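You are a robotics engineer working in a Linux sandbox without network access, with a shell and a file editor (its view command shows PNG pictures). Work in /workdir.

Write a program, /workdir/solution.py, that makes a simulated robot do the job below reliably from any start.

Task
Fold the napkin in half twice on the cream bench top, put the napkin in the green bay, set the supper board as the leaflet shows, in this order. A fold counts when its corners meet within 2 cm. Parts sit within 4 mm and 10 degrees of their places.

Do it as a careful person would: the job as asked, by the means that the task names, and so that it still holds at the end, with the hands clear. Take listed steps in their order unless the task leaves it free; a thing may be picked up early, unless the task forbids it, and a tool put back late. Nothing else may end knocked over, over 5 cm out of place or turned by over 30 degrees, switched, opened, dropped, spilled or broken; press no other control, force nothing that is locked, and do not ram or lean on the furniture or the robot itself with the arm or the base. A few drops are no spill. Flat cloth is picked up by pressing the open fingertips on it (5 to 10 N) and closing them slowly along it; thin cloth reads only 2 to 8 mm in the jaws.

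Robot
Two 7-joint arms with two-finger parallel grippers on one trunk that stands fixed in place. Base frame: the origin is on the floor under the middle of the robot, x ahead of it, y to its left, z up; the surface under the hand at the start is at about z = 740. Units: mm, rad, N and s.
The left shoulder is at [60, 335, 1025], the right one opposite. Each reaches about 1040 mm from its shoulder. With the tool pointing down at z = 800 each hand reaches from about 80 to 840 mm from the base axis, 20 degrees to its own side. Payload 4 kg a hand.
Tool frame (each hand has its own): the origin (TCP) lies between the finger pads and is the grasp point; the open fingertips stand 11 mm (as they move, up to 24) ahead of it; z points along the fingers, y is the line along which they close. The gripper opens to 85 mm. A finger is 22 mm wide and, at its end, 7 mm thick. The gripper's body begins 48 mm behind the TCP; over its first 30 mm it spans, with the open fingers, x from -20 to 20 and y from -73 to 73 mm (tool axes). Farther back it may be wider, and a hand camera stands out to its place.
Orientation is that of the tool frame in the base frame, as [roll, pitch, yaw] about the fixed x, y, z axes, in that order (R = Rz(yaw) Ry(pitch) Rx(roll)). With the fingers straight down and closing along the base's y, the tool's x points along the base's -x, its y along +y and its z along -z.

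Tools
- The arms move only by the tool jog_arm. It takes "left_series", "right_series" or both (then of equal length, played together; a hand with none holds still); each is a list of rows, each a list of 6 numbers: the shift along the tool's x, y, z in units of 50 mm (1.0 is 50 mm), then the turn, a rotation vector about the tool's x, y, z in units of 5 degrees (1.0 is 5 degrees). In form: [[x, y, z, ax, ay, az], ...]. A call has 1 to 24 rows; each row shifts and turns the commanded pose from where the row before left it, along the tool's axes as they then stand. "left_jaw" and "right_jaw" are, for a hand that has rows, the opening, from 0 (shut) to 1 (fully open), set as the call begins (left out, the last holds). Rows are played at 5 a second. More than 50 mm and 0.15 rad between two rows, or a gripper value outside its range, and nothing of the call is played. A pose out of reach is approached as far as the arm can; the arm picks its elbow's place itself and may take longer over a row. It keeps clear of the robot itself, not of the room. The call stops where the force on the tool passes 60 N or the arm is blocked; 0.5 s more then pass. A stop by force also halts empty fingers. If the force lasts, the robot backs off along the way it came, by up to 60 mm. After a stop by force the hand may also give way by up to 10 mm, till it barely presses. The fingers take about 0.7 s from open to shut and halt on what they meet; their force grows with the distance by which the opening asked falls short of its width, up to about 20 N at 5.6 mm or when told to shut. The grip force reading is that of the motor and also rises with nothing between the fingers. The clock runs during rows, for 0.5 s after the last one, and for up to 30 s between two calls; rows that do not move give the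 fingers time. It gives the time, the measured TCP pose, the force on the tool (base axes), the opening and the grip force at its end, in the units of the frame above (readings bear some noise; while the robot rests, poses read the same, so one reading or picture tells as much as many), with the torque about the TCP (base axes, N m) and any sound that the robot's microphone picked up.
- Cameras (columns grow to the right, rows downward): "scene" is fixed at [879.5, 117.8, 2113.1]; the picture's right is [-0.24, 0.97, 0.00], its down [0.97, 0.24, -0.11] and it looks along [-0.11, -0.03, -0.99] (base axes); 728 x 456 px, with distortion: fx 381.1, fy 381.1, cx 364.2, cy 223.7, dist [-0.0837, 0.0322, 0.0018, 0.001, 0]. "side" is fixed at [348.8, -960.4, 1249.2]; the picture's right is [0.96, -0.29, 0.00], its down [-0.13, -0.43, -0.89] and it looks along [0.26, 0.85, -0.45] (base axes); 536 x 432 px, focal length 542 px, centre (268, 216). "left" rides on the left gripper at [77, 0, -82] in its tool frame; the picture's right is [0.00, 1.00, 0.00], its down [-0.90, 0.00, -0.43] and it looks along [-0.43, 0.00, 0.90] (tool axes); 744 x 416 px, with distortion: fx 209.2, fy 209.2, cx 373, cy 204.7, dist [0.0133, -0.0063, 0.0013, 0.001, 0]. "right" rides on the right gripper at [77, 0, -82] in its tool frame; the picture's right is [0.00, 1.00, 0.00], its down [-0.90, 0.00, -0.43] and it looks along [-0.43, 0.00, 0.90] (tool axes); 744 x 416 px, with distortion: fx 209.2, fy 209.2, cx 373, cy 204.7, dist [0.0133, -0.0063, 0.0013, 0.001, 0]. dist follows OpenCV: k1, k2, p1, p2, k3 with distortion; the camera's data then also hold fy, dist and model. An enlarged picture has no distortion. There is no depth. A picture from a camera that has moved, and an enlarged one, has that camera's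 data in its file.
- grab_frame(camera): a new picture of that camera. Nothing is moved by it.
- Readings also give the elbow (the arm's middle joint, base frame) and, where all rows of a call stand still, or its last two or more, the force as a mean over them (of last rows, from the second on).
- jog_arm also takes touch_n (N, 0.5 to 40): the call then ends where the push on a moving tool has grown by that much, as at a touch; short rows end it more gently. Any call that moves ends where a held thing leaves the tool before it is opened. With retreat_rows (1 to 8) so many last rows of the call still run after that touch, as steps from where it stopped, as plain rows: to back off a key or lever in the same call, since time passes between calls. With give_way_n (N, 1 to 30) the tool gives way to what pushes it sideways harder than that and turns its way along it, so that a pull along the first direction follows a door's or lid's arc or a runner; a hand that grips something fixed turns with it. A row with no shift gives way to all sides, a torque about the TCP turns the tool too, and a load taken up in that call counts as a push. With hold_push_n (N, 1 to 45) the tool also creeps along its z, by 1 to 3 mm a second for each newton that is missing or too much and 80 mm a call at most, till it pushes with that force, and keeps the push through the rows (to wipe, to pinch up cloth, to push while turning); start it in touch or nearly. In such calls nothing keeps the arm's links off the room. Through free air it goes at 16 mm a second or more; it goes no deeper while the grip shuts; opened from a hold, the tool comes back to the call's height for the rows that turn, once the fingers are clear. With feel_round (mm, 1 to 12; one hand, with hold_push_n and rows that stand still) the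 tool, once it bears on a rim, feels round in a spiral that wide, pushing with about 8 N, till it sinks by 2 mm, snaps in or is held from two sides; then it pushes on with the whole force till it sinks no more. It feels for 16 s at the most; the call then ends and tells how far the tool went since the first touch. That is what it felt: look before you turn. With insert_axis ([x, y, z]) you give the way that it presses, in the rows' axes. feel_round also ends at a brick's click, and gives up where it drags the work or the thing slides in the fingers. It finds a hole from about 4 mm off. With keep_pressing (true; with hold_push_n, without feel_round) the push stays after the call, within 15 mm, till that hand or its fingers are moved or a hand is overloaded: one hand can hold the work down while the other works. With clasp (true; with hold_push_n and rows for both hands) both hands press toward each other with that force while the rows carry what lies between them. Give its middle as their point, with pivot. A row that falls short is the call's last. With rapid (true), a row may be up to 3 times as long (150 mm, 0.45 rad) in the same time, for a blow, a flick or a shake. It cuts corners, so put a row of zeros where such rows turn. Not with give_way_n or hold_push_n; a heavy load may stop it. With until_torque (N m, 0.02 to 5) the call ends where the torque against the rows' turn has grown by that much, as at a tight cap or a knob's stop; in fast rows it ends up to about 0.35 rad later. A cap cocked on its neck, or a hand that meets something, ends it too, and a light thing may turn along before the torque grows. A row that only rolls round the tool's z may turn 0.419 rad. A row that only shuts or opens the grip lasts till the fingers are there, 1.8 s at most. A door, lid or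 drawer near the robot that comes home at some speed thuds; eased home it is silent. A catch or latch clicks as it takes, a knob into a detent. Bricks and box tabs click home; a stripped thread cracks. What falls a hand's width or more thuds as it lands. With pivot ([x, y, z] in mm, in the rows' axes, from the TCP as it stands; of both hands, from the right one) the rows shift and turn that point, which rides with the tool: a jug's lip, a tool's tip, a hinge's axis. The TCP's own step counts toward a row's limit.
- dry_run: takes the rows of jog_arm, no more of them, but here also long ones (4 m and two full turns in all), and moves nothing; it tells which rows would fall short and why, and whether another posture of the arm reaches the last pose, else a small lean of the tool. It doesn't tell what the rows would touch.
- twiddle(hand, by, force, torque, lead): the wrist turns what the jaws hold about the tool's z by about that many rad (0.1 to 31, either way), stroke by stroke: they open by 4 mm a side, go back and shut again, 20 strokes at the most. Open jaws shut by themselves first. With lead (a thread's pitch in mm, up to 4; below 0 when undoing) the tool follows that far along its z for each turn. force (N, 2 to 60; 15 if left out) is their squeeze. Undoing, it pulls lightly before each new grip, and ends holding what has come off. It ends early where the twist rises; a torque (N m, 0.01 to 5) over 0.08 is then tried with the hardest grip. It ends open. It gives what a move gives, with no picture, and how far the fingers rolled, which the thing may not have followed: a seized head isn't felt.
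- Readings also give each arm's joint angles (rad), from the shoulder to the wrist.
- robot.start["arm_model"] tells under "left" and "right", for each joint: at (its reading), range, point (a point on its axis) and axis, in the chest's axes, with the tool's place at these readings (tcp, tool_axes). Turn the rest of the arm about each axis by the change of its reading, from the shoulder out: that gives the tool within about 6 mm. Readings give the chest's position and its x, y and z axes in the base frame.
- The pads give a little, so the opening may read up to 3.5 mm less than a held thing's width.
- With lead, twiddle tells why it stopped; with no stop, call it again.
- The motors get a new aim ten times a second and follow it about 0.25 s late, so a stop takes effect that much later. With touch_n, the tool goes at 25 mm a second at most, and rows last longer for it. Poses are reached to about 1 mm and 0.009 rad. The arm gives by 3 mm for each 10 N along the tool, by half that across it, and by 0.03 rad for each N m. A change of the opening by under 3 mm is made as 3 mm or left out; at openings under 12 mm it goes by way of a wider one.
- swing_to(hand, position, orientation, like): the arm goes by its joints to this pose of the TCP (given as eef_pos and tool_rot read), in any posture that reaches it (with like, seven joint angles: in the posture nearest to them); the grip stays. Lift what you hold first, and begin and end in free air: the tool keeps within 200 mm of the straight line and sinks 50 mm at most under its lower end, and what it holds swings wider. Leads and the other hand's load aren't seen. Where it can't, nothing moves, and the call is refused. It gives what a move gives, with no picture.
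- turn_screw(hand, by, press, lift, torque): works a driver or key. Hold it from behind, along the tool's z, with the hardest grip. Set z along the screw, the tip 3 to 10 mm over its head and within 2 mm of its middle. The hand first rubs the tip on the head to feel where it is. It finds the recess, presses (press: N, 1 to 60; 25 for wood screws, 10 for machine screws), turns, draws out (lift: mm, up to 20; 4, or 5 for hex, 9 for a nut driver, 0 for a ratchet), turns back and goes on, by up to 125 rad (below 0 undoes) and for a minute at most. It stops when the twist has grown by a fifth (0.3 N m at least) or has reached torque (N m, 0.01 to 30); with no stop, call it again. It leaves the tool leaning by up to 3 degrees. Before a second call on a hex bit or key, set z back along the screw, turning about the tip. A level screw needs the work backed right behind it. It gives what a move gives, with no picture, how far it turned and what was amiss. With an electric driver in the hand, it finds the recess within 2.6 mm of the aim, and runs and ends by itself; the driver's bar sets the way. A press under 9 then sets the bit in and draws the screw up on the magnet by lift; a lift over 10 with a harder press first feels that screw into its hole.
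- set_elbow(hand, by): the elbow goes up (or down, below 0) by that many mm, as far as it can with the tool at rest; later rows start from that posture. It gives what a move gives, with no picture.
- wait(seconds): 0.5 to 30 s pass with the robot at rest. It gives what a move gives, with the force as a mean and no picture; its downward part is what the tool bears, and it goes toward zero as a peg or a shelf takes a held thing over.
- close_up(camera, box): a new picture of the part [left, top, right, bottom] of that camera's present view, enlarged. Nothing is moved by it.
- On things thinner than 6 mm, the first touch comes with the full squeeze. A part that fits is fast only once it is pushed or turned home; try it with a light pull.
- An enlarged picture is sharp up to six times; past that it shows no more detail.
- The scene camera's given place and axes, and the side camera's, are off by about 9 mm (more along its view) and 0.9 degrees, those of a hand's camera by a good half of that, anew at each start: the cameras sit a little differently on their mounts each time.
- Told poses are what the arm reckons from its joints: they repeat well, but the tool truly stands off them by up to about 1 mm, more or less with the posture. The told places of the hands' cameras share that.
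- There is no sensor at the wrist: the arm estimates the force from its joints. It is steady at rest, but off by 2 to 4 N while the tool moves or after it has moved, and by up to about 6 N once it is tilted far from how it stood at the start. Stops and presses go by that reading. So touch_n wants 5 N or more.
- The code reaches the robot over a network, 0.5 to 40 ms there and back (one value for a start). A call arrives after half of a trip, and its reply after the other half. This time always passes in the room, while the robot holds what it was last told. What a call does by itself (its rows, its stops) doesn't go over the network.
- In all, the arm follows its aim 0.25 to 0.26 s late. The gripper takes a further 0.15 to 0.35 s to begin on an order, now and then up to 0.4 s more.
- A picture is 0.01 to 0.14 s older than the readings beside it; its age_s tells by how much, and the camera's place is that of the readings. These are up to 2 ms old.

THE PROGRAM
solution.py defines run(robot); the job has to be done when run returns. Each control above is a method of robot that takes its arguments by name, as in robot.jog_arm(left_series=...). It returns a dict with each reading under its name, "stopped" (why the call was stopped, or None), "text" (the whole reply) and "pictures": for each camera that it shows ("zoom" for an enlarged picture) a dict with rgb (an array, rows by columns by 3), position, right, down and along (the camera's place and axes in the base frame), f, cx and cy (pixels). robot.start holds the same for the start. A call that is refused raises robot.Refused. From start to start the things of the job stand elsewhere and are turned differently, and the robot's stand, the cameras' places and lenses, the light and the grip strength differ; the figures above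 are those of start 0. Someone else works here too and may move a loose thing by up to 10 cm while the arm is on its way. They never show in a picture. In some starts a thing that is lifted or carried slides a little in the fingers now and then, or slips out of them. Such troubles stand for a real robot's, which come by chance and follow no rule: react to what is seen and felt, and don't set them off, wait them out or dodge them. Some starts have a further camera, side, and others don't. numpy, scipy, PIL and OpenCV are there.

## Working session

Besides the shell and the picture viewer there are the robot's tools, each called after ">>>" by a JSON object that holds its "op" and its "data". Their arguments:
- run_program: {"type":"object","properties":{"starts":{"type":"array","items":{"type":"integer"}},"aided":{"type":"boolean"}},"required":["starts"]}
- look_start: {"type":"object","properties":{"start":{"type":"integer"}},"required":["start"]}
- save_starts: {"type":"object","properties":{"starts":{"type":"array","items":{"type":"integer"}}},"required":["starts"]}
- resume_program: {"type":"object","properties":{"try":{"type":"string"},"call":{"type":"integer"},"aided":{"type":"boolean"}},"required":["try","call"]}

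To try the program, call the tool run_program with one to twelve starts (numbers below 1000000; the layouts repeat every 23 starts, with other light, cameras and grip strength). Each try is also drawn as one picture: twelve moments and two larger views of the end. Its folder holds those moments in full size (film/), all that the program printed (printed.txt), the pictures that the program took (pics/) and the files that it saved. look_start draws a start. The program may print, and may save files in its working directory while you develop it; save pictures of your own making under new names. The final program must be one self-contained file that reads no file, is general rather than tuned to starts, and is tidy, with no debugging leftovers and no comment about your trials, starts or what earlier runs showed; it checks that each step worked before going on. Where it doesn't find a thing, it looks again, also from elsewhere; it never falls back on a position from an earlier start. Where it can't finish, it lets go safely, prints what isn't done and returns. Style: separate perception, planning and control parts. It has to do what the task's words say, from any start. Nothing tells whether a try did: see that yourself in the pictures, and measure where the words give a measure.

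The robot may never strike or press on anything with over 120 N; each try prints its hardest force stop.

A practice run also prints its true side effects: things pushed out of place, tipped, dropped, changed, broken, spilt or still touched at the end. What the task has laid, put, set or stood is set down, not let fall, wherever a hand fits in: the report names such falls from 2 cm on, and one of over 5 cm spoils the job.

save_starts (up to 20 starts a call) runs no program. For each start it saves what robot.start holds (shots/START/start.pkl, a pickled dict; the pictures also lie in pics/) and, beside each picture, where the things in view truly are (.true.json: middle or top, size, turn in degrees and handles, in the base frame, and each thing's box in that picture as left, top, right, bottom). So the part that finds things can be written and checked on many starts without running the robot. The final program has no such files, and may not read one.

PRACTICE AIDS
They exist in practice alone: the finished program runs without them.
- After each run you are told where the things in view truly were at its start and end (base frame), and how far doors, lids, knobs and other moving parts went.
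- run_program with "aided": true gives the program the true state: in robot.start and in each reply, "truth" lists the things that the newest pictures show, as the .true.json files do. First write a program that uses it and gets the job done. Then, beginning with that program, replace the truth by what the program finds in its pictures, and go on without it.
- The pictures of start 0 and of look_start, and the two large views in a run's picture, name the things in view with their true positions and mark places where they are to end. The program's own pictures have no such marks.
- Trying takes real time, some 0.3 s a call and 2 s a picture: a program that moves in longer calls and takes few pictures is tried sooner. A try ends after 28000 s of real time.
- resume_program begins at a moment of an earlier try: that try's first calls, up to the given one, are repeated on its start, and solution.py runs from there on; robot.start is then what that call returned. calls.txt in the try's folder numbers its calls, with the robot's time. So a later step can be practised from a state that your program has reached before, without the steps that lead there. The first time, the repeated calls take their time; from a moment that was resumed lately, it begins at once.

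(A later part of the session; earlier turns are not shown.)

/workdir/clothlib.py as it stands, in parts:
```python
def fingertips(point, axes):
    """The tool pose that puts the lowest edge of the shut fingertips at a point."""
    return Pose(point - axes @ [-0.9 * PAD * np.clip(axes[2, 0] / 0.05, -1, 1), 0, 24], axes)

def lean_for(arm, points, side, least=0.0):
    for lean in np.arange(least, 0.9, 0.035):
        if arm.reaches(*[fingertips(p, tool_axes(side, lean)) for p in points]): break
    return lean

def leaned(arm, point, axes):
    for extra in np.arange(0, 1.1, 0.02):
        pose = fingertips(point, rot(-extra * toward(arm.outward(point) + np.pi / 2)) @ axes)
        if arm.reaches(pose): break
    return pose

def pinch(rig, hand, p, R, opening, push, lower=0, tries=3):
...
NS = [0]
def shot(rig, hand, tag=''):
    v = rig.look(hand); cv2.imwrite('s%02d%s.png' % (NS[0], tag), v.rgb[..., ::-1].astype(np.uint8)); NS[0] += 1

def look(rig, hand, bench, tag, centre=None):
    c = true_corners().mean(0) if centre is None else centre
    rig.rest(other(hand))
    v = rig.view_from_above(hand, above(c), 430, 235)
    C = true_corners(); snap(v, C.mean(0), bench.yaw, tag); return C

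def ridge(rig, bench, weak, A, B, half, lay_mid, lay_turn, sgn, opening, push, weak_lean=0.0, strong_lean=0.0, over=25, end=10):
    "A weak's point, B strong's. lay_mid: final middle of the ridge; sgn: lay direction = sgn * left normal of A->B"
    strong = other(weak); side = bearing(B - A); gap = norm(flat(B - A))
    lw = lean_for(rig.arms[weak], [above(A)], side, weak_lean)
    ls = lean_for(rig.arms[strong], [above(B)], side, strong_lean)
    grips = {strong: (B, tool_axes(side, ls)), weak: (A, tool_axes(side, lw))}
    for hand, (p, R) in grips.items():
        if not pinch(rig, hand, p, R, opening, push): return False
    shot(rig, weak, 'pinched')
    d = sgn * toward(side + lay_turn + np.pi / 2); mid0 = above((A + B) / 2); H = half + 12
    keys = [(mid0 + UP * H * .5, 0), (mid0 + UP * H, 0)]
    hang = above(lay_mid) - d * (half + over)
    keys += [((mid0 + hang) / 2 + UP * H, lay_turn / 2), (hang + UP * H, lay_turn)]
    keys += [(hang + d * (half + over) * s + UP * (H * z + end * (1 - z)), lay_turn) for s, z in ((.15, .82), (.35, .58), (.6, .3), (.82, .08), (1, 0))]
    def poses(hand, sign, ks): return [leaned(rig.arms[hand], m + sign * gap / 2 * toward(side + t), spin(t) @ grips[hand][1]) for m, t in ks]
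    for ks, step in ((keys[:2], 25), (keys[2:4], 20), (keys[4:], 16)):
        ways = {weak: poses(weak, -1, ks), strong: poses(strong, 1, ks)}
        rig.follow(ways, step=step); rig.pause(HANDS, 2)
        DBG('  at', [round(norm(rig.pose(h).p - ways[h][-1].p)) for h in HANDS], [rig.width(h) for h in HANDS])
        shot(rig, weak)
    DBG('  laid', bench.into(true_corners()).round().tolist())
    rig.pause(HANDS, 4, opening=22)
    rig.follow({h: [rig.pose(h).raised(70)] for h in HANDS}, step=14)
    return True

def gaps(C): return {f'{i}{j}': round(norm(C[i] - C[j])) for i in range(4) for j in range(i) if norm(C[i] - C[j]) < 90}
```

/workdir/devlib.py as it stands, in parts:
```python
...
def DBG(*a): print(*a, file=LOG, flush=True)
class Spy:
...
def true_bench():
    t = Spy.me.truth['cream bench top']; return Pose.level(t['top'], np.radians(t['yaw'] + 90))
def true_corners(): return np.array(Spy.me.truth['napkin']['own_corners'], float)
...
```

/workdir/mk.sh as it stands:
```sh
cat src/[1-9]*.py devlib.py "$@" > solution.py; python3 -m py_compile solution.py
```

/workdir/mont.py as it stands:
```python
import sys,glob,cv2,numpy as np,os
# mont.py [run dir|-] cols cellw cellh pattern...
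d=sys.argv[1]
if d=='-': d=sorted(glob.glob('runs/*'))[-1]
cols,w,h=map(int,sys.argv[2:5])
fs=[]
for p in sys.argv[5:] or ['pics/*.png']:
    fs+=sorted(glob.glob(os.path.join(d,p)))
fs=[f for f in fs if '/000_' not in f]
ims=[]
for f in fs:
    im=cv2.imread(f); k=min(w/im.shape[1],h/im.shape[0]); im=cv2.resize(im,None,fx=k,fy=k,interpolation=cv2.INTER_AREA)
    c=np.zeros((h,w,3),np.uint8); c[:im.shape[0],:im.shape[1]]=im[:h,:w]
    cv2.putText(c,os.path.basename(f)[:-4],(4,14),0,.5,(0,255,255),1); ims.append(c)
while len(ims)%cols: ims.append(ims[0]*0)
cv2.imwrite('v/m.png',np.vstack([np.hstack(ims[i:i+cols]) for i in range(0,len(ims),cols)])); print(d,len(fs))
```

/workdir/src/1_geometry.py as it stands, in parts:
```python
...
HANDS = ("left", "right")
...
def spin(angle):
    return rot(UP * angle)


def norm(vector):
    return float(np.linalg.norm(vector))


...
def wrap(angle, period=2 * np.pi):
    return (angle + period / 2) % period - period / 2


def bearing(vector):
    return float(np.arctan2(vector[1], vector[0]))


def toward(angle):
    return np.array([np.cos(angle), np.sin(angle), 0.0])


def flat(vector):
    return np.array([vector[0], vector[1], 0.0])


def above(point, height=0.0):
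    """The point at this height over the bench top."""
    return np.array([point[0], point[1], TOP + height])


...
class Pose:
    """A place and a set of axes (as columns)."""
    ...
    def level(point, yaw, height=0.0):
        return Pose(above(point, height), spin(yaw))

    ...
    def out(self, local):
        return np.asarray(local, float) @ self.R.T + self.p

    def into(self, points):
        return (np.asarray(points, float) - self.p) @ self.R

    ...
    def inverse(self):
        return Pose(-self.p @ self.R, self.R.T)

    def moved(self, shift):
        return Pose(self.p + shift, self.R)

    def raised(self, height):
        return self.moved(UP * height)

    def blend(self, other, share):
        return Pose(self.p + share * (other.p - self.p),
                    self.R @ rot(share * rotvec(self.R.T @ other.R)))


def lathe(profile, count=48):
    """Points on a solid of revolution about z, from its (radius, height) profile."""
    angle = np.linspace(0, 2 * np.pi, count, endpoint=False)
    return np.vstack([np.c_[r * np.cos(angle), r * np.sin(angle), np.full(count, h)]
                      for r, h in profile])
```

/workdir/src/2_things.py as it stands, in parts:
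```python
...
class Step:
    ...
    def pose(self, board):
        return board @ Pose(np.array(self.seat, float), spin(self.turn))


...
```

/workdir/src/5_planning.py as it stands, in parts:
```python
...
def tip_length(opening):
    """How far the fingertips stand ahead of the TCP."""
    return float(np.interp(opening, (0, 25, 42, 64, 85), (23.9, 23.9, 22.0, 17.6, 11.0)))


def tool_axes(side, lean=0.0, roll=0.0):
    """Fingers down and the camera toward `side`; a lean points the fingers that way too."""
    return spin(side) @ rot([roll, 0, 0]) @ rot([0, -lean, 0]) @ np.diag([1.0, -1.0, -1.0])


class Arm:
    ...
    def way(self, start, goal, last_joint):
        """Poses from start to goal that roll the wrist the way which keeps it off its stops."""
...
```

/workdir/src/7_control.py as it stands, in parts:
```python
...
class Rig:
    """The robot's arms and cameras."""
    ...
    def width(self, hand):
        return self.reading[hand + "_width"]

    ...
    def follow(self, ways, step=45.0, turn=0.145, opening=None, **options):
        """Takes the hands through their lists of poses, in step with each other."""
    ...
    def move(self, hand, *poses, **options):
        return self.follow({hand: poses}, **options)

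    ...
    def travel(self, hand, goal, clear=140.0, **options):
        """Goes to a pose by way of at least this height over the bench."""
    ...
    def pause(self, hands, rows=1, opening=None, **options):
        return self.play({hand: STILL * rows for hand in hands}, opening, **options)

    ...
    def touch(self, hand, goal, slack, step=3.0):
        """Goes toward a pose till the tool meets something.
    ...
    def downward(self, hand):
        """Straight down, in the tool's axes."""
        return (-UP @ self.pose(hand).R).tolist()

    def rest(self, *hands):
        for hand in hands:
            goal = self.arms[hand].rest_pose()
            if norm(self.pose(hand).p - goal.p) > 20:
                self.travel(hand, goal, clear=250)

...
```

```bash
cd /workdir && cat >> clothlib.py <<'E'

def shove(rig, hand, start, goal, opening=80, push=4):
    "start, goal: level poses; the tool's side is their yaw"
    lean = max(lean_for(rig.arms[hand], [p.p], p.yaw) for p in (start, goal))
    def tool(pose, h):
        t = fingertips(above(pose.p, h), tool_axes(pose.yaw, lean)); return t.moved(t.R[:, 2] * (24 - tip_length(opening)))
    rig.travel(hand, tool(start, 60), opening=opening)
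    rig.move(hand, tool(start, 18), step=25)
    rig.touch(hand, tool(start, -10), 20)
    hold = dict(hold_push_n=push, insert_axis=rig.downward(hand))
    rig.pause([hand], 2, **hold)
    rel = start.inverse() @ rig.pose(hand)
    n = 6
    rig.move(hand, *[start.blend(goal, k / n) @ rel for k in range(1, n + 1)], step=12, turn=.1, **hold)
    rig.move(hand, rig.pose(hand).raised(70))

def corners(bench, tag):
    C = true_corners(); DBG(tag, bench.into(C).round().astype(int).tolist(), gaps(C)); return C

def strip_frame(C, closed_hint):
    "x points from the closed edge to the open edge"
    d = np.linalg.norm(C - C[0], axis=1); o = np.argsort(d); a, b = C[o[:2]].mean(0), C[o[2:]].mean(0)
    n = toward(bearing(b - a) + np.pi / 2); M = (a + b) / 2
    if n @ (closed_hint - M) > 0: n = -n
    return Pose.level(M - n * 78, bearing(n))
def centre(): return np.array(Spy.me.truth['napkin']['centre'], float)
E
sed -i "s/^        shot(rig, weak)$/        shot(rig, weak); corners(bench, '   ')/" clothlib.py
cat > exp.py <<'E'
def run(robot):
    rig = Rig(Spy(robot)); rig.look('scene'); bench = true_bench()
    weak, strong = 'right', 'left'; W = lambda x, y, a=0: bench @ Pose(np.array([x, y, 0.]), spin(np.radians(a)))
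    C = corners(bench, 'start'); S = strip_frame(C, centre())
    for goal in (W(-150, 330, -45), W(-150, 290, 45)):
        shove(rig, strong, S, goal)
        look(rig, strong, bench, 'shoved'); C = corners(bench, 'shoved'); S = strip_frame(C, centre()); DBG((bench.inverse() @ S).p, np.degrees(S.yaw))
    if not ridge(rig, bench, weak, S.out([-52, 0, 0]), S.out([60, 0, 0]), 156, S.out([0, 40, 0]), 0, 1, 70, 10, .4, .05): return
    look(rig, strong, bench, 'f2'); corners(bench, 'f2')
E
sh mk.sh clothlib.py exp.py
```

```text
(no output)
```

>>> {"op": "resume_program", "data": {"try": "040_start18", "call": 119, "aided": true}}

```text
start 18: the program ran to its end; ended at 284 s after 52 calls; force stops 0; side effects: none; picture: runs/041_start18/film.png
truly, at the start (base frame, mm): napkin middle [682.0, 228.0, 756.0], its own corners [[714.0, 276.0, 741.0], [754.0, 191.0, 743.0], [693.0, 154.0, 741.0], [586.0, 336.0, 741.0]], 33% lying open; cream bench top top [840.0, -70.0, 740.0], turned -90.0 degrees; green bay top [730.0, -140.0, 752.0], turned -90.0 degrees; milk bottle middle [878.0, -549.0, 786.0], turned 5.0 degrees; candle holder middle [545.0, -153.0, 757.0], turned 11.0 degrees; clementine middle [553.0, -233.0, 760.0], turned -90.0 degrees; mince pie middle [537.0, -352.0, 751.0], turned -63.0 degrees; mince pie middle [782.0, -513.0, 751.0], turned 120.0 degrees; candle middle [610.0, -549.0, 766.0], turned -123.0 degrees; candle ring middle [545.0, 40.0, 744.0], turned 165.0 degrees; carrot middle [656.0, -494.0, 749.0], turned 1.0 degrees; candle rest middle [555.0, -490.0, 748.0], turned -90.0 degrees; supper board middle [730.0, -240.0, 753.0], turned -90.0 degrees
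truly, at the end (base frame, mm): napkin middle [698.0, 217.0, 743.0], its own corners [[805.0, 206.0, 742.0], [801.0, 201.0, 741.0], [800.0, 213.0, 741.0], [803.0, 217.0, 746.0]], 26% lying open; cream bench top top [840.0, -70.0, 740.0], turned -90.0 degrees; green bay top [730.0, -140.0, 752.0], turned -90.0 degrees; milk bottle middle [878.0, -549.0, 786.0], turned 5.0 degrees; candle holder middle [545.0, -153.0, 757.0], turned 11.0 degrees; clementine middle [553.0, -233.0, 760.0], turned -90.0 degrees; mince pie middle [537.0, -352.0, 751.0], turned -63.0 degrees; mince pie middle [782.0, -513.0, 751.0], turned 120.0 degrees; candle middle [610.0, -549.0, 766.0], turned -123.0 degrees; candle ring middle [545.0, 40.0, 744.0], turned 165.0 degrees; carrot middle [656.0, -494.0, 749.0], turned 1.0 degrees; candle rest middle [555.0, -490.0, 748.0], turned -90.0 degrees
```

```bash
cd /workdir; cat runs/041*/log.txt; python3 mont.py - 4 380 280 's0*.png' 'o*.png'
```

```text
start [[-118, 199, 1], [-158, 509, 1], [-154, 515, 1], [-116, 202, 8]] {'21': 7, '30': 8}
shoved [[-193, 161, 1], [2, 403, 1], [10, 405, 1], [-189, 161, 8]] {'21': 8, '30': 8}
[-153.1  331.6    0. ] -39.031667802483085
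shoved [[12, 221, 1], [-193, 457, 1], [-193, 464, 1], [13, 226, 7]] {'21': 7, '30': 8}
[-149.2  290.9    0. ] 40.92818610569235
  pinch left 3.2 lean 3
  pinch right 2.8 lean 23
  at [4, 10] [3.2, 2.8]
    [[-85, 337, 36], [-89, 339, 32], [-89, 340, 34], [-70, 333, 49]] {'10': 6, '20': 5, '21': 2, '30': 20, '31': 26, '32': 25}
  at [1, 1] [3.2, 2.8]
    [[0, 229, 41], [-3, 227, 36], [-1, 227, 38], [14, 224, 55]] {'10': 6, '20': 4, '21': 3, '30': 20, '31': 26, '32': 23}
  at [1, 1] [3.2, 2.8]
    [[-35, 276, 2], [-39, 272, 1], [-40, 283, 1], [-37, 287, 5]] {'10': 6, '20': 9, '21': 11, '30': 12, '31': 16, '32': 6}
  laid [[-35.0, 276.0, 2.0], [-39.0, 272.0, 1.0], [-40.0, 283.0, 1.0], [-37.0, 287.0, 5.0]]
f2 [[-35, 276, 2], [-39, 271, 1], [-40, 283, 1], [-37, 287, 6]] {'10': 6, '20': 9, '21': 12, '30': 12, '31': 17, '32': 7}
runs/041_start18 7
```

View /workdir/v/m.png

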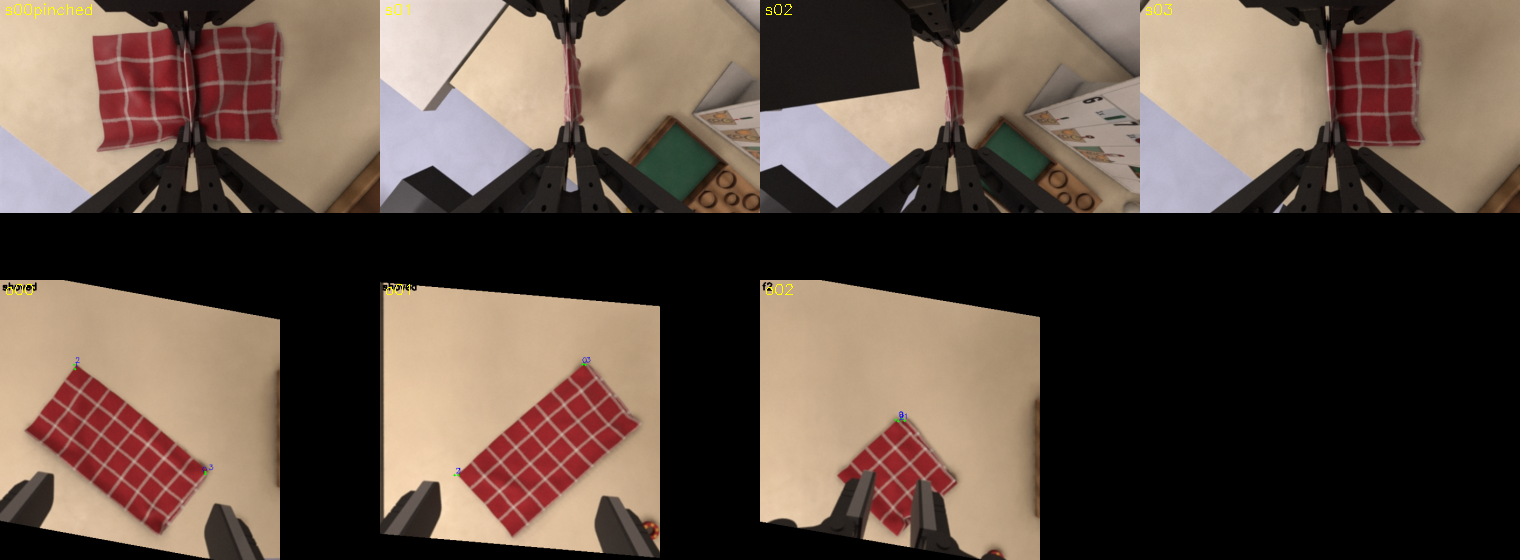

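```bash
cd /workdir
tail -3 runs/041_start18/calls.txt; grep -n "BAY\|DECK" src/2_things.py
cat >> clothlib.py <<'E'

def square_frame(C, c, closed_hint):
    "x points to the closed edge (second fold)"
    d = bearing(flat(c - C.mean(0))); opts = [d + np.pi / 4, d - np.pi / 4]
    return Pose.level(c, min(opts, key=lambda a: abs(wrap(a - closed_hint))))
def true_bay():
    t = Spy.me.truth['green bay']; return Pose.level(t['top'], np.radians(t['yaw']), 12)
E
cat > exp.py <<'E'
def run(robot):
    rig = Rig(Spy(robot)); rig.look('scene'); bench = true_bench()
    hand = 'left'; arm = rig.arms[hand]
    C = corners(bench, 'start'); S = square_frame(C, centre(), np.radians(131)); DBG(bench.into(S.p), np.degrees(S.yaw))
    bay = true_bay(); bay = Pose(bay.p, spin(bench.yaw + np.pi / 2))
    MODE = 1
    inset, opening, off = {1: (18, 50, np.pi / 2), 4: (20, 60, 0)}[MODE]
    p = S.out([78 - inset, 0, 0]); R = tool_axes(S.yaw - off)
    if not pinch(rig, hand, p, R, opening, 10, lower=6): return
    shot(rig, hand, 'pinched'); corners(bench, 'pinched')
    rig.move(hand, *[fingertips(S.out([78 - inset - x, 0, z]), R) for x, z in ((10, 50), (50, 110), (110, 150), (110, 190))], step=25)
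    R = spin(bay.yaw - S.yaw) @ R
    rig.move(hand, *rig.way(hand, leaned(arm, bay.out([-75, 0, 178]), R)), step=25); rig.pause([hand], 3)
    shot(rig, hand, 'hang'); corners(bench, 'hang'); v = rig.look('scene', bay.p + lathe(((160, 0),), 8)); cv2.imwrite('s10.png', v.rgb[..., ::-1])
    rig.move(hand, *[leaned(arm, bay.out([x, 0, z]), R) for x, z in ((-75, 140), (-55, 115), (-20, 85), (20, 48), (50, 20), (68, 10))], step=16)
    shot(rig, hand, 'laid'); corners(bench, 'laid'); DBG(rig.width(hand))
    rig.pause([hand], 4, opening=26); rig.move(hand, rig.pose(hand).raised(70), step=14)
    look(rig, hand, bench, 'bay'); corners(bench, 'bay')
E
sh mk.sh clothlib.py exp.py
```

```text
169 283.6 s jog_arm
170 284.4 s jog_arm
171 284.4 s close_up
10:DECK = 12.0
12:BAY_MIDDLE = (-100.0, 0.0, DECK)
13:BAY_HALF = 96.5
14:BAY_WALL = 26.0
82:LEAFLET = (Step(CLEMENTINE, (105, 35, DECK)),
83:           Step(PIE, (50, -12, DECK)),
84:           Step(PIE, (160, -12, DECK)),
85:           Step(CARROT, (105, -78, DECK), play=0),
86:           Step(HOLDER, (160, 68, DECK)),
87:           Step(CANDLE, (160, 68, DECK + SOCKET_FLOOR), SOCKET_TOP - SOCKET_FLOOR, 0.8, True),
88:           Step(RING, (160, 68, DECK + SOCKET_TOP), SOCKET_FLOOR + CANDLE.height - SOCKET_TOP, 0.9, True),
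89:           Step(BOTTLE, (50, 68, DECK)))
```

>>> {"op": "resume_program", "data": {"try": "041_start18", "call": 171, "aided": true}}

```text
start 18: the program ran to its end; ended at 313 s after 23 calls; force stops 0; side effects: none; picture: runs/042_start18/film.png
truly, at the start (base frame, mm): napkin middle [682.0, 228.0, 756.0], its own corners [[714.0, 276.0, 741.0], [754.0, 191.0, 743.0], [693.0, 154.0, 741.0], [586.0, 336.0, 741.0]], 33% lying open; cream bench top top [840.0, -70.0, 740.0], turned -90.0 degrees; green bay top [730.0, -140.0, 752.0], turned -90.0 degrees; milk bottle middle [878.0, -549.0, 786.0], turned 5.0 degrees; candle holder middle [545.0, -153.0, 757.0], turned 11.0 degrees; clementine middle [553.0, -233.0, 760.0], turned -90.0 degrees; mince pie middle [537.0, -352.0, 751.0], turned -63.0 degrees; mince pie middle [782.0, -513.0, 751.0], turned 120.0 degrees; candle middle [610.0, -549.0, 766.0], turned -123.0 degrees; candle ring middle [545.0, 40.0, 744.0], turned 165.0 degrees; carrot middle [656.0, -494.0, 749.0], turned 1.0 degrees; candle rest middle [555.0, -490.0, 748.0], turned -90.0 degrees; supper board middle [730.0, -240.0, 753.0], turned -90.0 degrees
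truly, at the end (base frame, mm): napkin middle [739.0, -131.0, 765.0], its own corners [[804.0, -198.0, 753.0], [789.0, -174.0, 754.0], [790.0, -162.0, 753.0], [826.0, -170.0, 753.0]], 22% lying open; cream bench top top [840.0, -70.0, 740.0], turned -90.0 degrees; green bay top [730.0, -140.0, 752.0], turned -90.0 degrees; milk bottle middle [878.0, -549.0, 786.0], turned 5.0 degrees; candle holder middle [545.0, -153.0, 757.0], turned 11.0 degrees; clementine middle [553.0, -233.0, 760.0], turned -90.0 degrees; mince pie middle [537.0, -352.0, 751.0], turned -63.0 degrees; mince pie middle [782.0, -513.0, 751.0], turned 120.0 degrees; candle middle [610.0, -549.0, 766.0], turned -123.0 degrees; candle ring middle [545.0, 40.0, 744.0], turned 165.0 degrees; carrot middle [656.0, -494.0, 749.0], turned 1.0 degrees; supper board middle [730.0, -240.0, 753.0], turned -90.0 degrees; leaflet middle [997.0, -289.0, 873.0], turned -86.0 degrees; candle rest middle [555.0, -490.0, 748.0], turned -90.0 degrees
[ WARN:0@283.238] global loadsave.cpp:1063 imwrite_ Unsupported depth image for selected encoder is fallbacked to CV_8U.
```

```bash
cd /workdir; cat runs/042*/log.txt; python3 mont.py - 3 500 300 's*.png' 'o*.png'
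```

```text
start [[-35, 276, 2], [-39, 271, 1], [-40, 283, 1], [-37, 287, 6]] {'10': 6, '20': 9, '21': 12, '30': 12, '31': 17, '32': 7}
[-142.  287.    0.] 130.74842214869173
  pinch left 2.4 lean 0
pinched [[-40, 282, 2], [-43, 276, 1], [-44, 288, 1], [-47, 301, 5]] {'10': 7, '20': 7, '21': 12, '30': 20, '31': 26, '32': 14}
hang [[-58, -123, 63], [-68, -120, 56], [-77, -118, 48], [-35, -113, 95]] {'10': 13, '20': 25, '21': 12, '30': 41, '31': 52, '32': 63}
laid [[-38, -130, 13], [-51, -104, 14], [-50, -92, 13], [-15, -103, 14]] {'10': 29, '20': 40, '21': 12, '30': 35, '31': 36, '32': 37}
2.4
bay [[-36, -128, 13], [-51, -104, 14], [-50, -92, 13], [-14, -100, 13]] {'10': 28, '20': 39, '21': 12, '30': 36, '31': 37, '32': 37}
runs/042_start18 5
```

View /workdir/v/m.png

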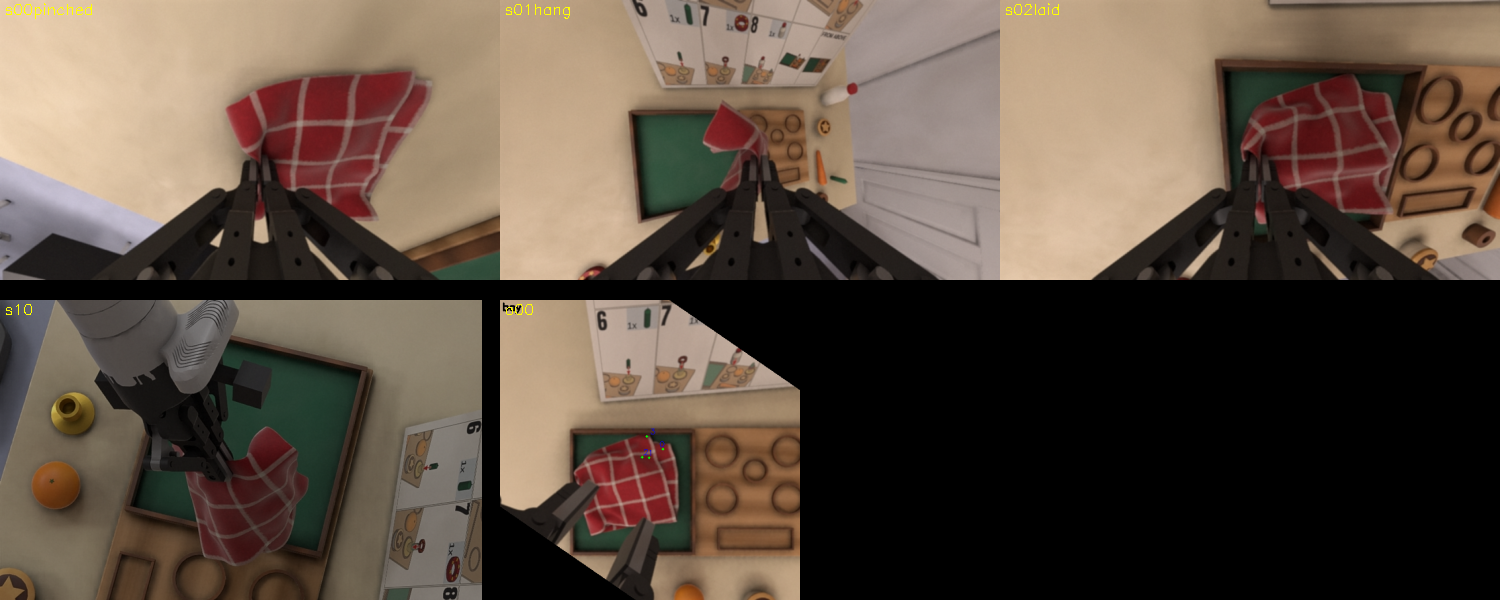

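```bash
cd /workdir
cat > exp.py <<'E'
def scene(rig, p, tag):
    v = rig.look('scene', p + lathe(((160, 0),), 8)); cv2.imwrite('s%02d%s.png' % (NS[0], tag), v.rgb[..., ::-1].astype(np.uint8)); NS[0] += 1
def run(robot):
    rig = Rig(Spy(robot)); rig.look('scene'); bench = true_bench()
    weak, strong = 'right', 'left'
    C = corners(bench, 'start'); S = square_frame(C, centre(), np.radians(131)); DBG(bench.into(S.p), np.degrees(S.yaw))
    bay = true_bay(); bay = Pose(bay.p, spin(bench.yaw + np.pi / 2))
    inset, opening = 42, 70
    side = S.yaw - np.pi / 2; rel = {}
    for hand, y, lean in ((strong, -58, .05), (weak, 54, .4)):
        p = S.out([78 - inset, y, 0]); R = tool_axes(side, lean)
        if not pinch(rig, hand, p, R, opening, 10, lower=6): return
        rel[hand] = (y, spin(-S.yaw) @ R); shot(rig, hand, 'pinched'); corners(bench, 'pinched')
    def go(frames, step):
        rig.follow({h: [leaned(rig.arms[h], f.out([0, y, 0]), f.R @ R) for f in frames] for h, (y, R) in rel.items()}, step=step); rig.pause(HANDS, 2)
    F = lambda S, x, z: Pose(S.out([x, 0, z]), S.R)
    go([F(S, 78 - inset - x, z) for x, z in ((8, 45), (40, 95), (80, 125), (80, 150))], 25)
    shot(rig, weak, 'up'); corners(bench, 'up')
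    a, b = F(S, -44, 150), F(bay, -82, 138)
    go([a.blend(b, k / 4) for k in (1, 2, 3, 4)], 25)
    shot(rig, weak, 'hang'); corners(bench, 'hang')
    go([F(bay, x, z) for x, z in ((-82, 95), (-65, 75), (-30, 48), (5, 24), (32, 10))], 16)
    shot(rig, weak, 'laid'); corners(bench, 'laid'); DBG([rig.width(h) for h in HANDS])
    rig.pause(HANDS, 4, opening=40); shot(rig, weak, 'open')
    rig.follow({h: [rig.pose(h).raised(70)] for h in HANDS}, step=14)
    look(rig, strong, bench, 'bay'); corners(bench, 'bay')
E
sh mk.sh clothlib.py exp.py
```

```text
(no output)
```

>>> {"op": "resume_program", "data": {"try": "041_start18", "call": 171, "aided": true}}

```text
start 18: the program ran to its end; ended at 334 s after 35 calls; force stops 0; side effects: none; picture: runs/043_start18/film.png
truly, at the start (base frame, mm): napkin middle [682.0, 228.0, 756.0], its own corners [[714.0, 276.0, 741.0], [754.0, 191.0, 743.0], [693.0, 154.0, 741.0], [586.0, 336.0, 741.0]], 33% lying open; cream bench top top [840.0, -70.0, 740.0], turned -90.0 degrees; green bay top [730.0, -140.0, 752.0], turned -90.0 degrees; milk bottle middle [878.0, -549.0, 786.0], turned 5.0 degrees; candle holder middle [545.0, -153.0, 757.0], turned 11.0 degrees; clementine middle [553.0, -233.0, 760.0], turned -90.0 degrees; mince pie middle [537.0, -352.0, 751.0], turned -63.0 degrees; mince pie middle [782.0, -513.0, 751.0], turned 120.0 degrees; candle middle [610.0, -549.0, 766.0], turned -123.0 degrees; candle ring middle [545.0, 40.0, 744.0], turned 165.0 degrees; carrot middle [656.0, -494.0, 749.0], turned 1.0 degrees; candle rest middle [555.0, -490.0, 748.0], turned -90.0 degrees; supper board middle [730.0, -240.0, 753.0], turned -90.0 degrees
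truly, at the end (base frame, mm): napkin middle [717.0, -172.0, 769.0], its own corners [[792.0, -167.0, 763.0], [791.0, -161.0, 753.0], [794.0, -141.0, 753.0], [803.0, -190.0, 755.0]], 16% lying open; cream bench top top [840.0, -70.0, 740.0], turned -90.0 degrees; green bay top [730.0, -140.0, 752.0], turned -90.0 degrees; milk bottle middle [878.0, -549.0, 786.0], turned 5.0 degrees; candle holder middle [545.0, -153.0, 757.0], turned 11.0 degrees; clementine middle [553.0, -233.0, 760.0], turned -90.0 degrees; mince pie middle [537.0, -352.0, 751.0], turned -63.0 degrees; mince pie middle [782.0, -513.0, 751.0], turned 120.0 degrees; candle middle [610.0, -549.0, 766.0], turned -123.0 degrees; candle ring middle [545.0, 40.0, 744.0], turned 165.0 degrees; carrot middle [656.0, -494.0, 749.0], turned 1.0 degrees; supper board middle [730.0, -240.0, 753.0], turned -90.0 degrees; leaflet middle [997.0, -289.0, 873.0], turned -86.0 degrees; candle rest middle [555.0, -490.0, 748.0], turned -90.0 degrees
```

```bash
cd /workdir; cat runs/043*/log.txt; python3 mont.py - 4 380 260 's*.png' 'o*.png'
```

```text
start [[-35, 276, 2], [-39, 271, 1], [-40, 283, 1], [-37, 287, 6]] {'10': 6, '20': 9, '21': 12, '30': 12, '31': 17, '32': 7}
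[-142.  287.    0.] 130.74842214869173
  pinch left 9.2 lean 3
pinched [[-45, 308, 1], [-46, 300, 1], [-46, 308, 1], [-51, 323, 7]] {'10': 8, '20': 1, '21': 8, '30': 17, '31': 24, '32': 17}
  pinch right 9.6 lean 23
pinched [[-51, 298, 1], [-55, 289, 2], [-53, 299, 1], [-55, 311, 2]] {'10': 10, '20': 2, '21': 10, '30': 14, '31': 22, '32': 12}
up [[-52, 297, 60], [-53, 296, 54], [-50, 298, 54], [-37, 292, 74]] {'10': 6, '20': 6, '21': 4, '30': 21, '31': 26, '32': 25}
hang [[-42, -48, 64], [-46, -49, 54], [-42, -48, 54], [-29, -55, 81]] {'10': 11, '20': 10, '21': 4, '30': 23, '31': 32, '32': 31}
laid [[-37, -81, 50], [-40, -81, 41], [-35, -81, 40], [-25, -88, 68]] {'10': 9, '20': 10, '21': 5, '30': 23, '31': 32, '32': 31}
[4.4, 9.2]
bay [[-48, -97, 23], [-49, -91, 13], [-46, -71, 13], [-37, -120, 15]] {'10': 12, '20': 28, '21': 20, '30': 27, '31': 31, '32': 50}
runs/043_start18 7
```

View /workdir/v/m.png

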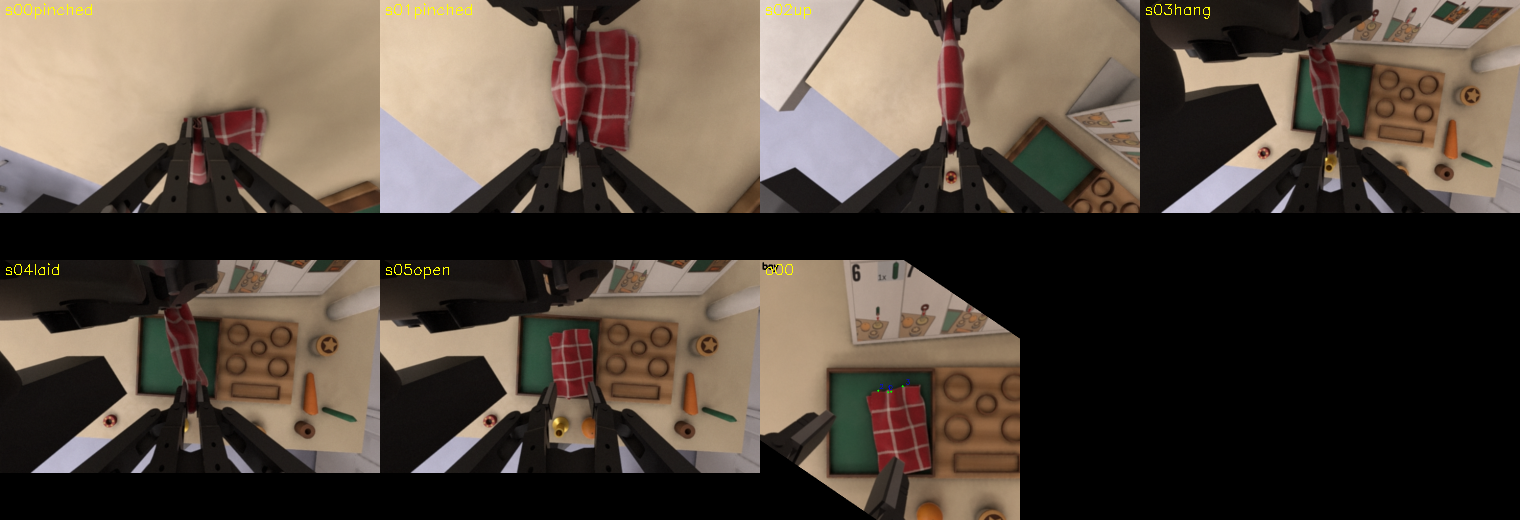

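```bash
cd /workdir
cat >> clothlib.py <<'E'
def scene(rig, p, tag):
    v = rig.look('scene', p + lathe(((160, 0),), 8)); cv2.imwrite('s%02d%s.png' % (NS[0], tag), v.rgb[..., ::-1].astype(np.uint8)); NS[0] += 1
E
cat > exp.py <<'E'
def run(robot):
    rig = Rig(Spy(robot)); rig.look('scene'); bench = true_bench()
    hand = 'left'; arm = rig.arms[hand]; W = lambda x, y, a=0, z=0: bench @ Pose(np.array([x, y, z * 1.]), spin(np.radians(a)))
    rig.rest('right')
    C = corners(bench, 'start'); c = centre(); S = Pose.level(c, bearing(c - C.mean(0)))
    G = W(-110, 230, -90); shove(rig, hand, S, G, 60)
    shot(rig, hand, 'shoved'); C = corners(bench, 'shoved'); c = centre(); S = Pose.level(c, bearing(c - C.mean(0)))
    inset = 38; p = S.out([110 - inset, 0, 0]); R = tool_axes(S.yaw)
    if not pinch(rig, hand, p, R, 56, 10, lower=6): return
    shot(rig, hand, 'pinched'); corners(bench, 'pinched'); R = spin(-S.yaw) @ R
    def go(fs):
        rig.move(hand, *[leaned(arm, f.p, f.R @ R) for f in fs], step=14); rig.pause([hand], 1)
        scene(rig, fs[-1].p, ''); corners(bench, 'on')
    k = (110 - inset) / 2 ** .5 + 3
    go([W(-110, 100, -90, 45), W(-110, 20, -90, 50)])
    go([W(-112, -40, -95, 45), W(-128, -85, -115, 36)])
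    go([W(-110 - k, -70 - k, -138, 22)])
    rig.touch(hand, rig.pose(hand).raised(-20), 20)
    hold = dict(hold_push_n=4, insert_axis=rig.downward(hand))
    rig.pause([hand], 4, opening=45, **hold); rig.move(hand, rig.pose(hand).raised(70), step=14)
    look(rig, hand, bench, 'bay'); corners(bench, 'bay')
E
sh mk.sh clothlib.py exp.py
```

```text
(no output)
```

>>> {"op": "resume_program", "data": {"try": "041_start18", "call": 171, "aided": true}}

```text
start 18: the program ran to its end; ended at 328 s after 33 calls; force stops 0; side effects: none; picture: runs/044_start18/film.png
truly, at the start (base frame, mm): napkin middle [682.0, 228.0, 756.0], its own corners [[714.0, 276.0, 741.0], [754.0, 191.0, 743.0], [693.0, 154.0, 741.0], [586.0, 336.0, 741.0]], 33% lying open; cream bench top top [840.0, -70.0, 740.0], turned -90.0 degrees; green bay top [730.0, -140.0, 752.0], turned -90.0 degrees; milk bottle middle [878.0, -549.0, 786.0], turned 5.0 degrees; candle holder middle [545.0, -153.0, 757.0], turned 11.0 degrees; clementine middle [553.0, -233.0, 760.0], turned -90.0 degrees; mince pie middle [537.0, -352.0, 751.0], turned -63.0 degrees; mince pie middle [782.0, -513.0, 751.0], turned 120.0 degrees; candle middle [610.0, -549.0, 766.0], turned -123.0 degrees; candle ring middle [545.0, 40.0, 744.0], turned 165.0 degrees; carrot middle [656.0, -494.0, 749.0], turned 1.0 degrees; candle rest middle [555.0, -490.0, 748.0], turned -90.0 degrees; supper board middle [730.0, -240.0, 753.0], turned -90.0 degrees
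truly, at the end (base frame, mm): napkin middle [721.0, -134.0, 759.0], its own corners [[799.0, -66.0, 753.0], [803.0, -70.0, 754.0], [790.0, -44.0, 754.0], [787.0, -59.0, 755.0]], 24% lying open; cream bench top top [840.0, -70.0, 740.0], turned -90.0 degrees; green bay top [730.0, -140.0, 752.0], turned -90.0 degrees; milk bottle middle [878.0, -549.0, 786.0], turned 5.0 degrees; candle holder middle [545.0, -153.0, 757.0], turned 11.0 degrees; clementine middle [553.0, -233.0, 760.0], turned -90.0 degrees; mince pie middle [537.0, -352.0, 751.0], turned -63.0 degrees; mince pie middle [782.0, -513.0, 751.0], turned 120.0 degrees; candle middle [610.0, -549.0, 766.0], turned -123.0 degrees; candle ring middle [545.0, 40.0, 744.0], turned 165.0 degrees; carrot middle [656.0, -494.0, 749.0], turned 1.0 degrees; supper board middle [730.0, -240.0, 753.0], turned -90.0 degrees; candle rest middle [555.0, -490.0, 748.0], turned -90.0 degrees; leaflet middle [997.0, -289.0, 873.0], turned -86.0 degrees
```

```bash
cd /workdir; cat runs/044*/log.txt; python3 mont.py - 3 500 330 's*.png' 'o*.png'
```

```text
start [[-35, 276, 2], [-39, 271, 1], [-40, 283, 1], [-37, 287, 6]] {'10': 6, '20': 9, '21': 12, '30': 12, '31': 17, '32': 7}
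shoved [[-105, 337, 2], [-100, 334, 1], [-111, 333, 1], [-116, 335, 6]] {'10': 6, '20': 7, '21': 11, '30': 12, '31': 17, '32': 7}
  pinch left 3.2 lean 0
pinched [[-100, 328, 1], [-95, 326, 1], [-108, 327, 1], [-111, 323, 2]] {'10': 5, '20': 8, '21': 13, '30': 12, '31': 16, '32': 5}
on [[-97, 173, 1], [-92, 171, 1], [-107, 177, 1], [-108, 169, 2]] {'10': 5, '20': 11, '21': 16, '30': 12, '31': 16, '32': 8}
on [[-73, 57, 16], [-67, 57, 18], [-89, 74, 11], [-86, 59, 19]] {'10': 6, '20': 24, '21': 29, '30': 13, '31': 19, '32': 17}
on [[-46, 5, 13], [-41, 1, 14], [-56, 26, 14], [-58, 9, 14]] {'10': 6, '20': 23, '21': 29, '30': 13, '31': 19, '32': 17}
bay [[-41, 4, 13], [-37, 0, 14], [-50, 26, 14], [-53, 11, 15]] {'10': 6, '20': 24, '21': 29, '30': 14, '31': 19, '32': 15}
runs/044_start18 6
```

View /workdir/v/m.png

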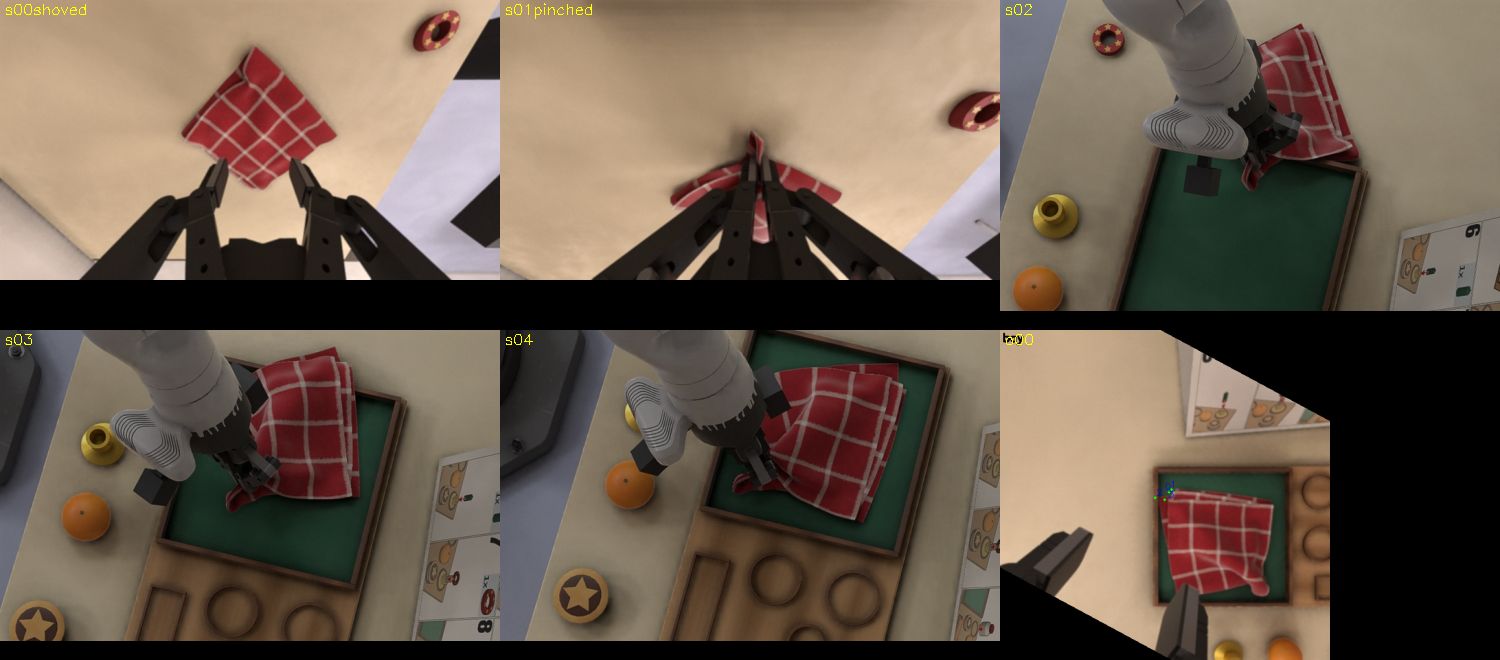

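```bash
cd /workdir
sed -i 's/inset = 38;/inset = 52;/; s/R, 56, 10, lower=6/R, 78, 10, lower=10/; s/opening=45, \*\*hold/opening=72, **hold/' exp.py; sh mk.sh clothlib.py exp.py
```

```text
(no output)
```

>>> {"op": "resume_program", "data": {"try": "041_start18", "call": 171, "aided": true}}

```text
start 18: the program ran to its end; ended at 329 s after 33 calls; force stops 0; side effects: none; picture: runs/045_start18/film.png
truly, at the start (base frame, mm): napkin middle [682.0, 228.0, 756.0], its own corners [[714.0, 276.0, 741.0], [754.0, 191.0, 743.0], [693.0, 154.0, 741.0], [586.0, 336.0, 741.0]], 33% lying open; cream bench top top [840.0, -70.0, 740.0], turned -90.0 degrees; green bay top [730.0, -140.0, 752.0], turned -90.0 degrees; milk bottle middle [878.0, -549.0, 786.0], turned 5.0 degrees; candle holder middle [545.0, -153.0, 757.0], turned 11.0 degrees; clementine middle [553.0, -233.0, 760.0], turned -90.0 degrees; mince pie middle [537.0, -352.0, 751.0], turned -63.0 degrees; mince pie middle [782.0, -513.0, 751.0], turned 120.0 degrees; candle middle [610.0, -549.0, 766.0], turned -123.0 degrees; candle ring middle [545.0, 40.0, 744.0], turned 165.0 degrees; carrot middle [656.0, -494.0, 749.0], turned 1.0 degrees; candle rest middle [555.0, -490.0, 748.0], turned -90.0 degrees; supper board middle [730.0, -240.0, 753.0], turned -90.0 degrees
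truly, at the end (base frame, mm): napkin middle [719.0, -127.0, 760.0], its own corners [[786.0, -47.0, 754.0], [794.0, -57.0, 754.0], [789.0, -45.0, 753.0], [775.0, -44.0, 756.0]], 23% lying open; cream bench top top [840.0, -70.0, 740.0], turned -90.0 degrees; green bay top [730.0, -140.0, 752.0], turned -90.0 degrees; milk bottle middle [878.0, -549.0, 786.0], turned 5.0 degrees; candle holder middle [545.0, -153.0, 757.0], turned 11.0 degrees; clementine middle [553.0, -233.0, 760.0], turned -90.0 degrees; mince pie middle [537.0, -352.0, 751.0], turned -63.0 degrees; mince pie middle [782.0, -513.0, 751.0], turned 120.0 degrees; candle middle [610.0, -549.0, 766.0], turned -123.0 degrees; candle ring middle [545.0, 40.0, 744.0], turned 165.0 degrees; carrot middle [656.0, -494.0, 749.0], turned 1.0 degrees; supper board middle [730.0, -240.0, 753.0], turned -90.0 degrees; candle rest middle [555.0, -490.0, 748.0], turned -90.0 degrees
```

```bash
cd /workdir; cat runs/045*/log.txt; python3 mont.py - 3 500 330 's*.png' 'o*.png'
```

```text
start [[-35, 276, 2], [-39, 271, 1], [-40, 283, 1], [-37, 287, 6]] {'10': 6, '20': 9, '21': 12, '30': 12, '31': 17, '32': 7}
shoved [[-106, 338, 2], [-100, 335, 1], [-112, 333, 1], [-117, 335, 6]] {'10': 7, '20': 8, '21': 12, '30': 12, '31': 18, '32': 7}
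  pinch left 4.0 lean 0
pinched [[-102, 326, 1], [-96, 323, 2], [-110, 327, 1], [-115, 320, 2]] {'10': 7, '20': 8, '21': 15, '30': 14, '31': 19, '32': 9}
on [[-91, 154, 1], [-85, 149, 1], [-98, 155, 1], [-103, 148, 3]] {'10': 8, '20': 7, '21': 14, '30': 14, '31': 18, '32': 9}
on [[-88, 55, 26], [-77, 48, 28], [-89, 58, 24], [-99, 52, 27]] {'10': 13, '20': 4, '21': 16, '30': 11, '31': 22, '32': 12}
on [[-60, 18, 14], [-51, 7, 13], [-58, 21, 13], [-72, 17, 15]] {'10': 14, '20': 4, '21': 16, '30': 12, '31': 23, '32': 15}
bay [[-54, 23, 14], [-46, 13, 14], [-51, 25, 13], [-65, 26, 16]] {'10': 13, '20': 4, '21': 13, '30': 12, '31': 23, '32': 14}
runs/045_start18 6
```

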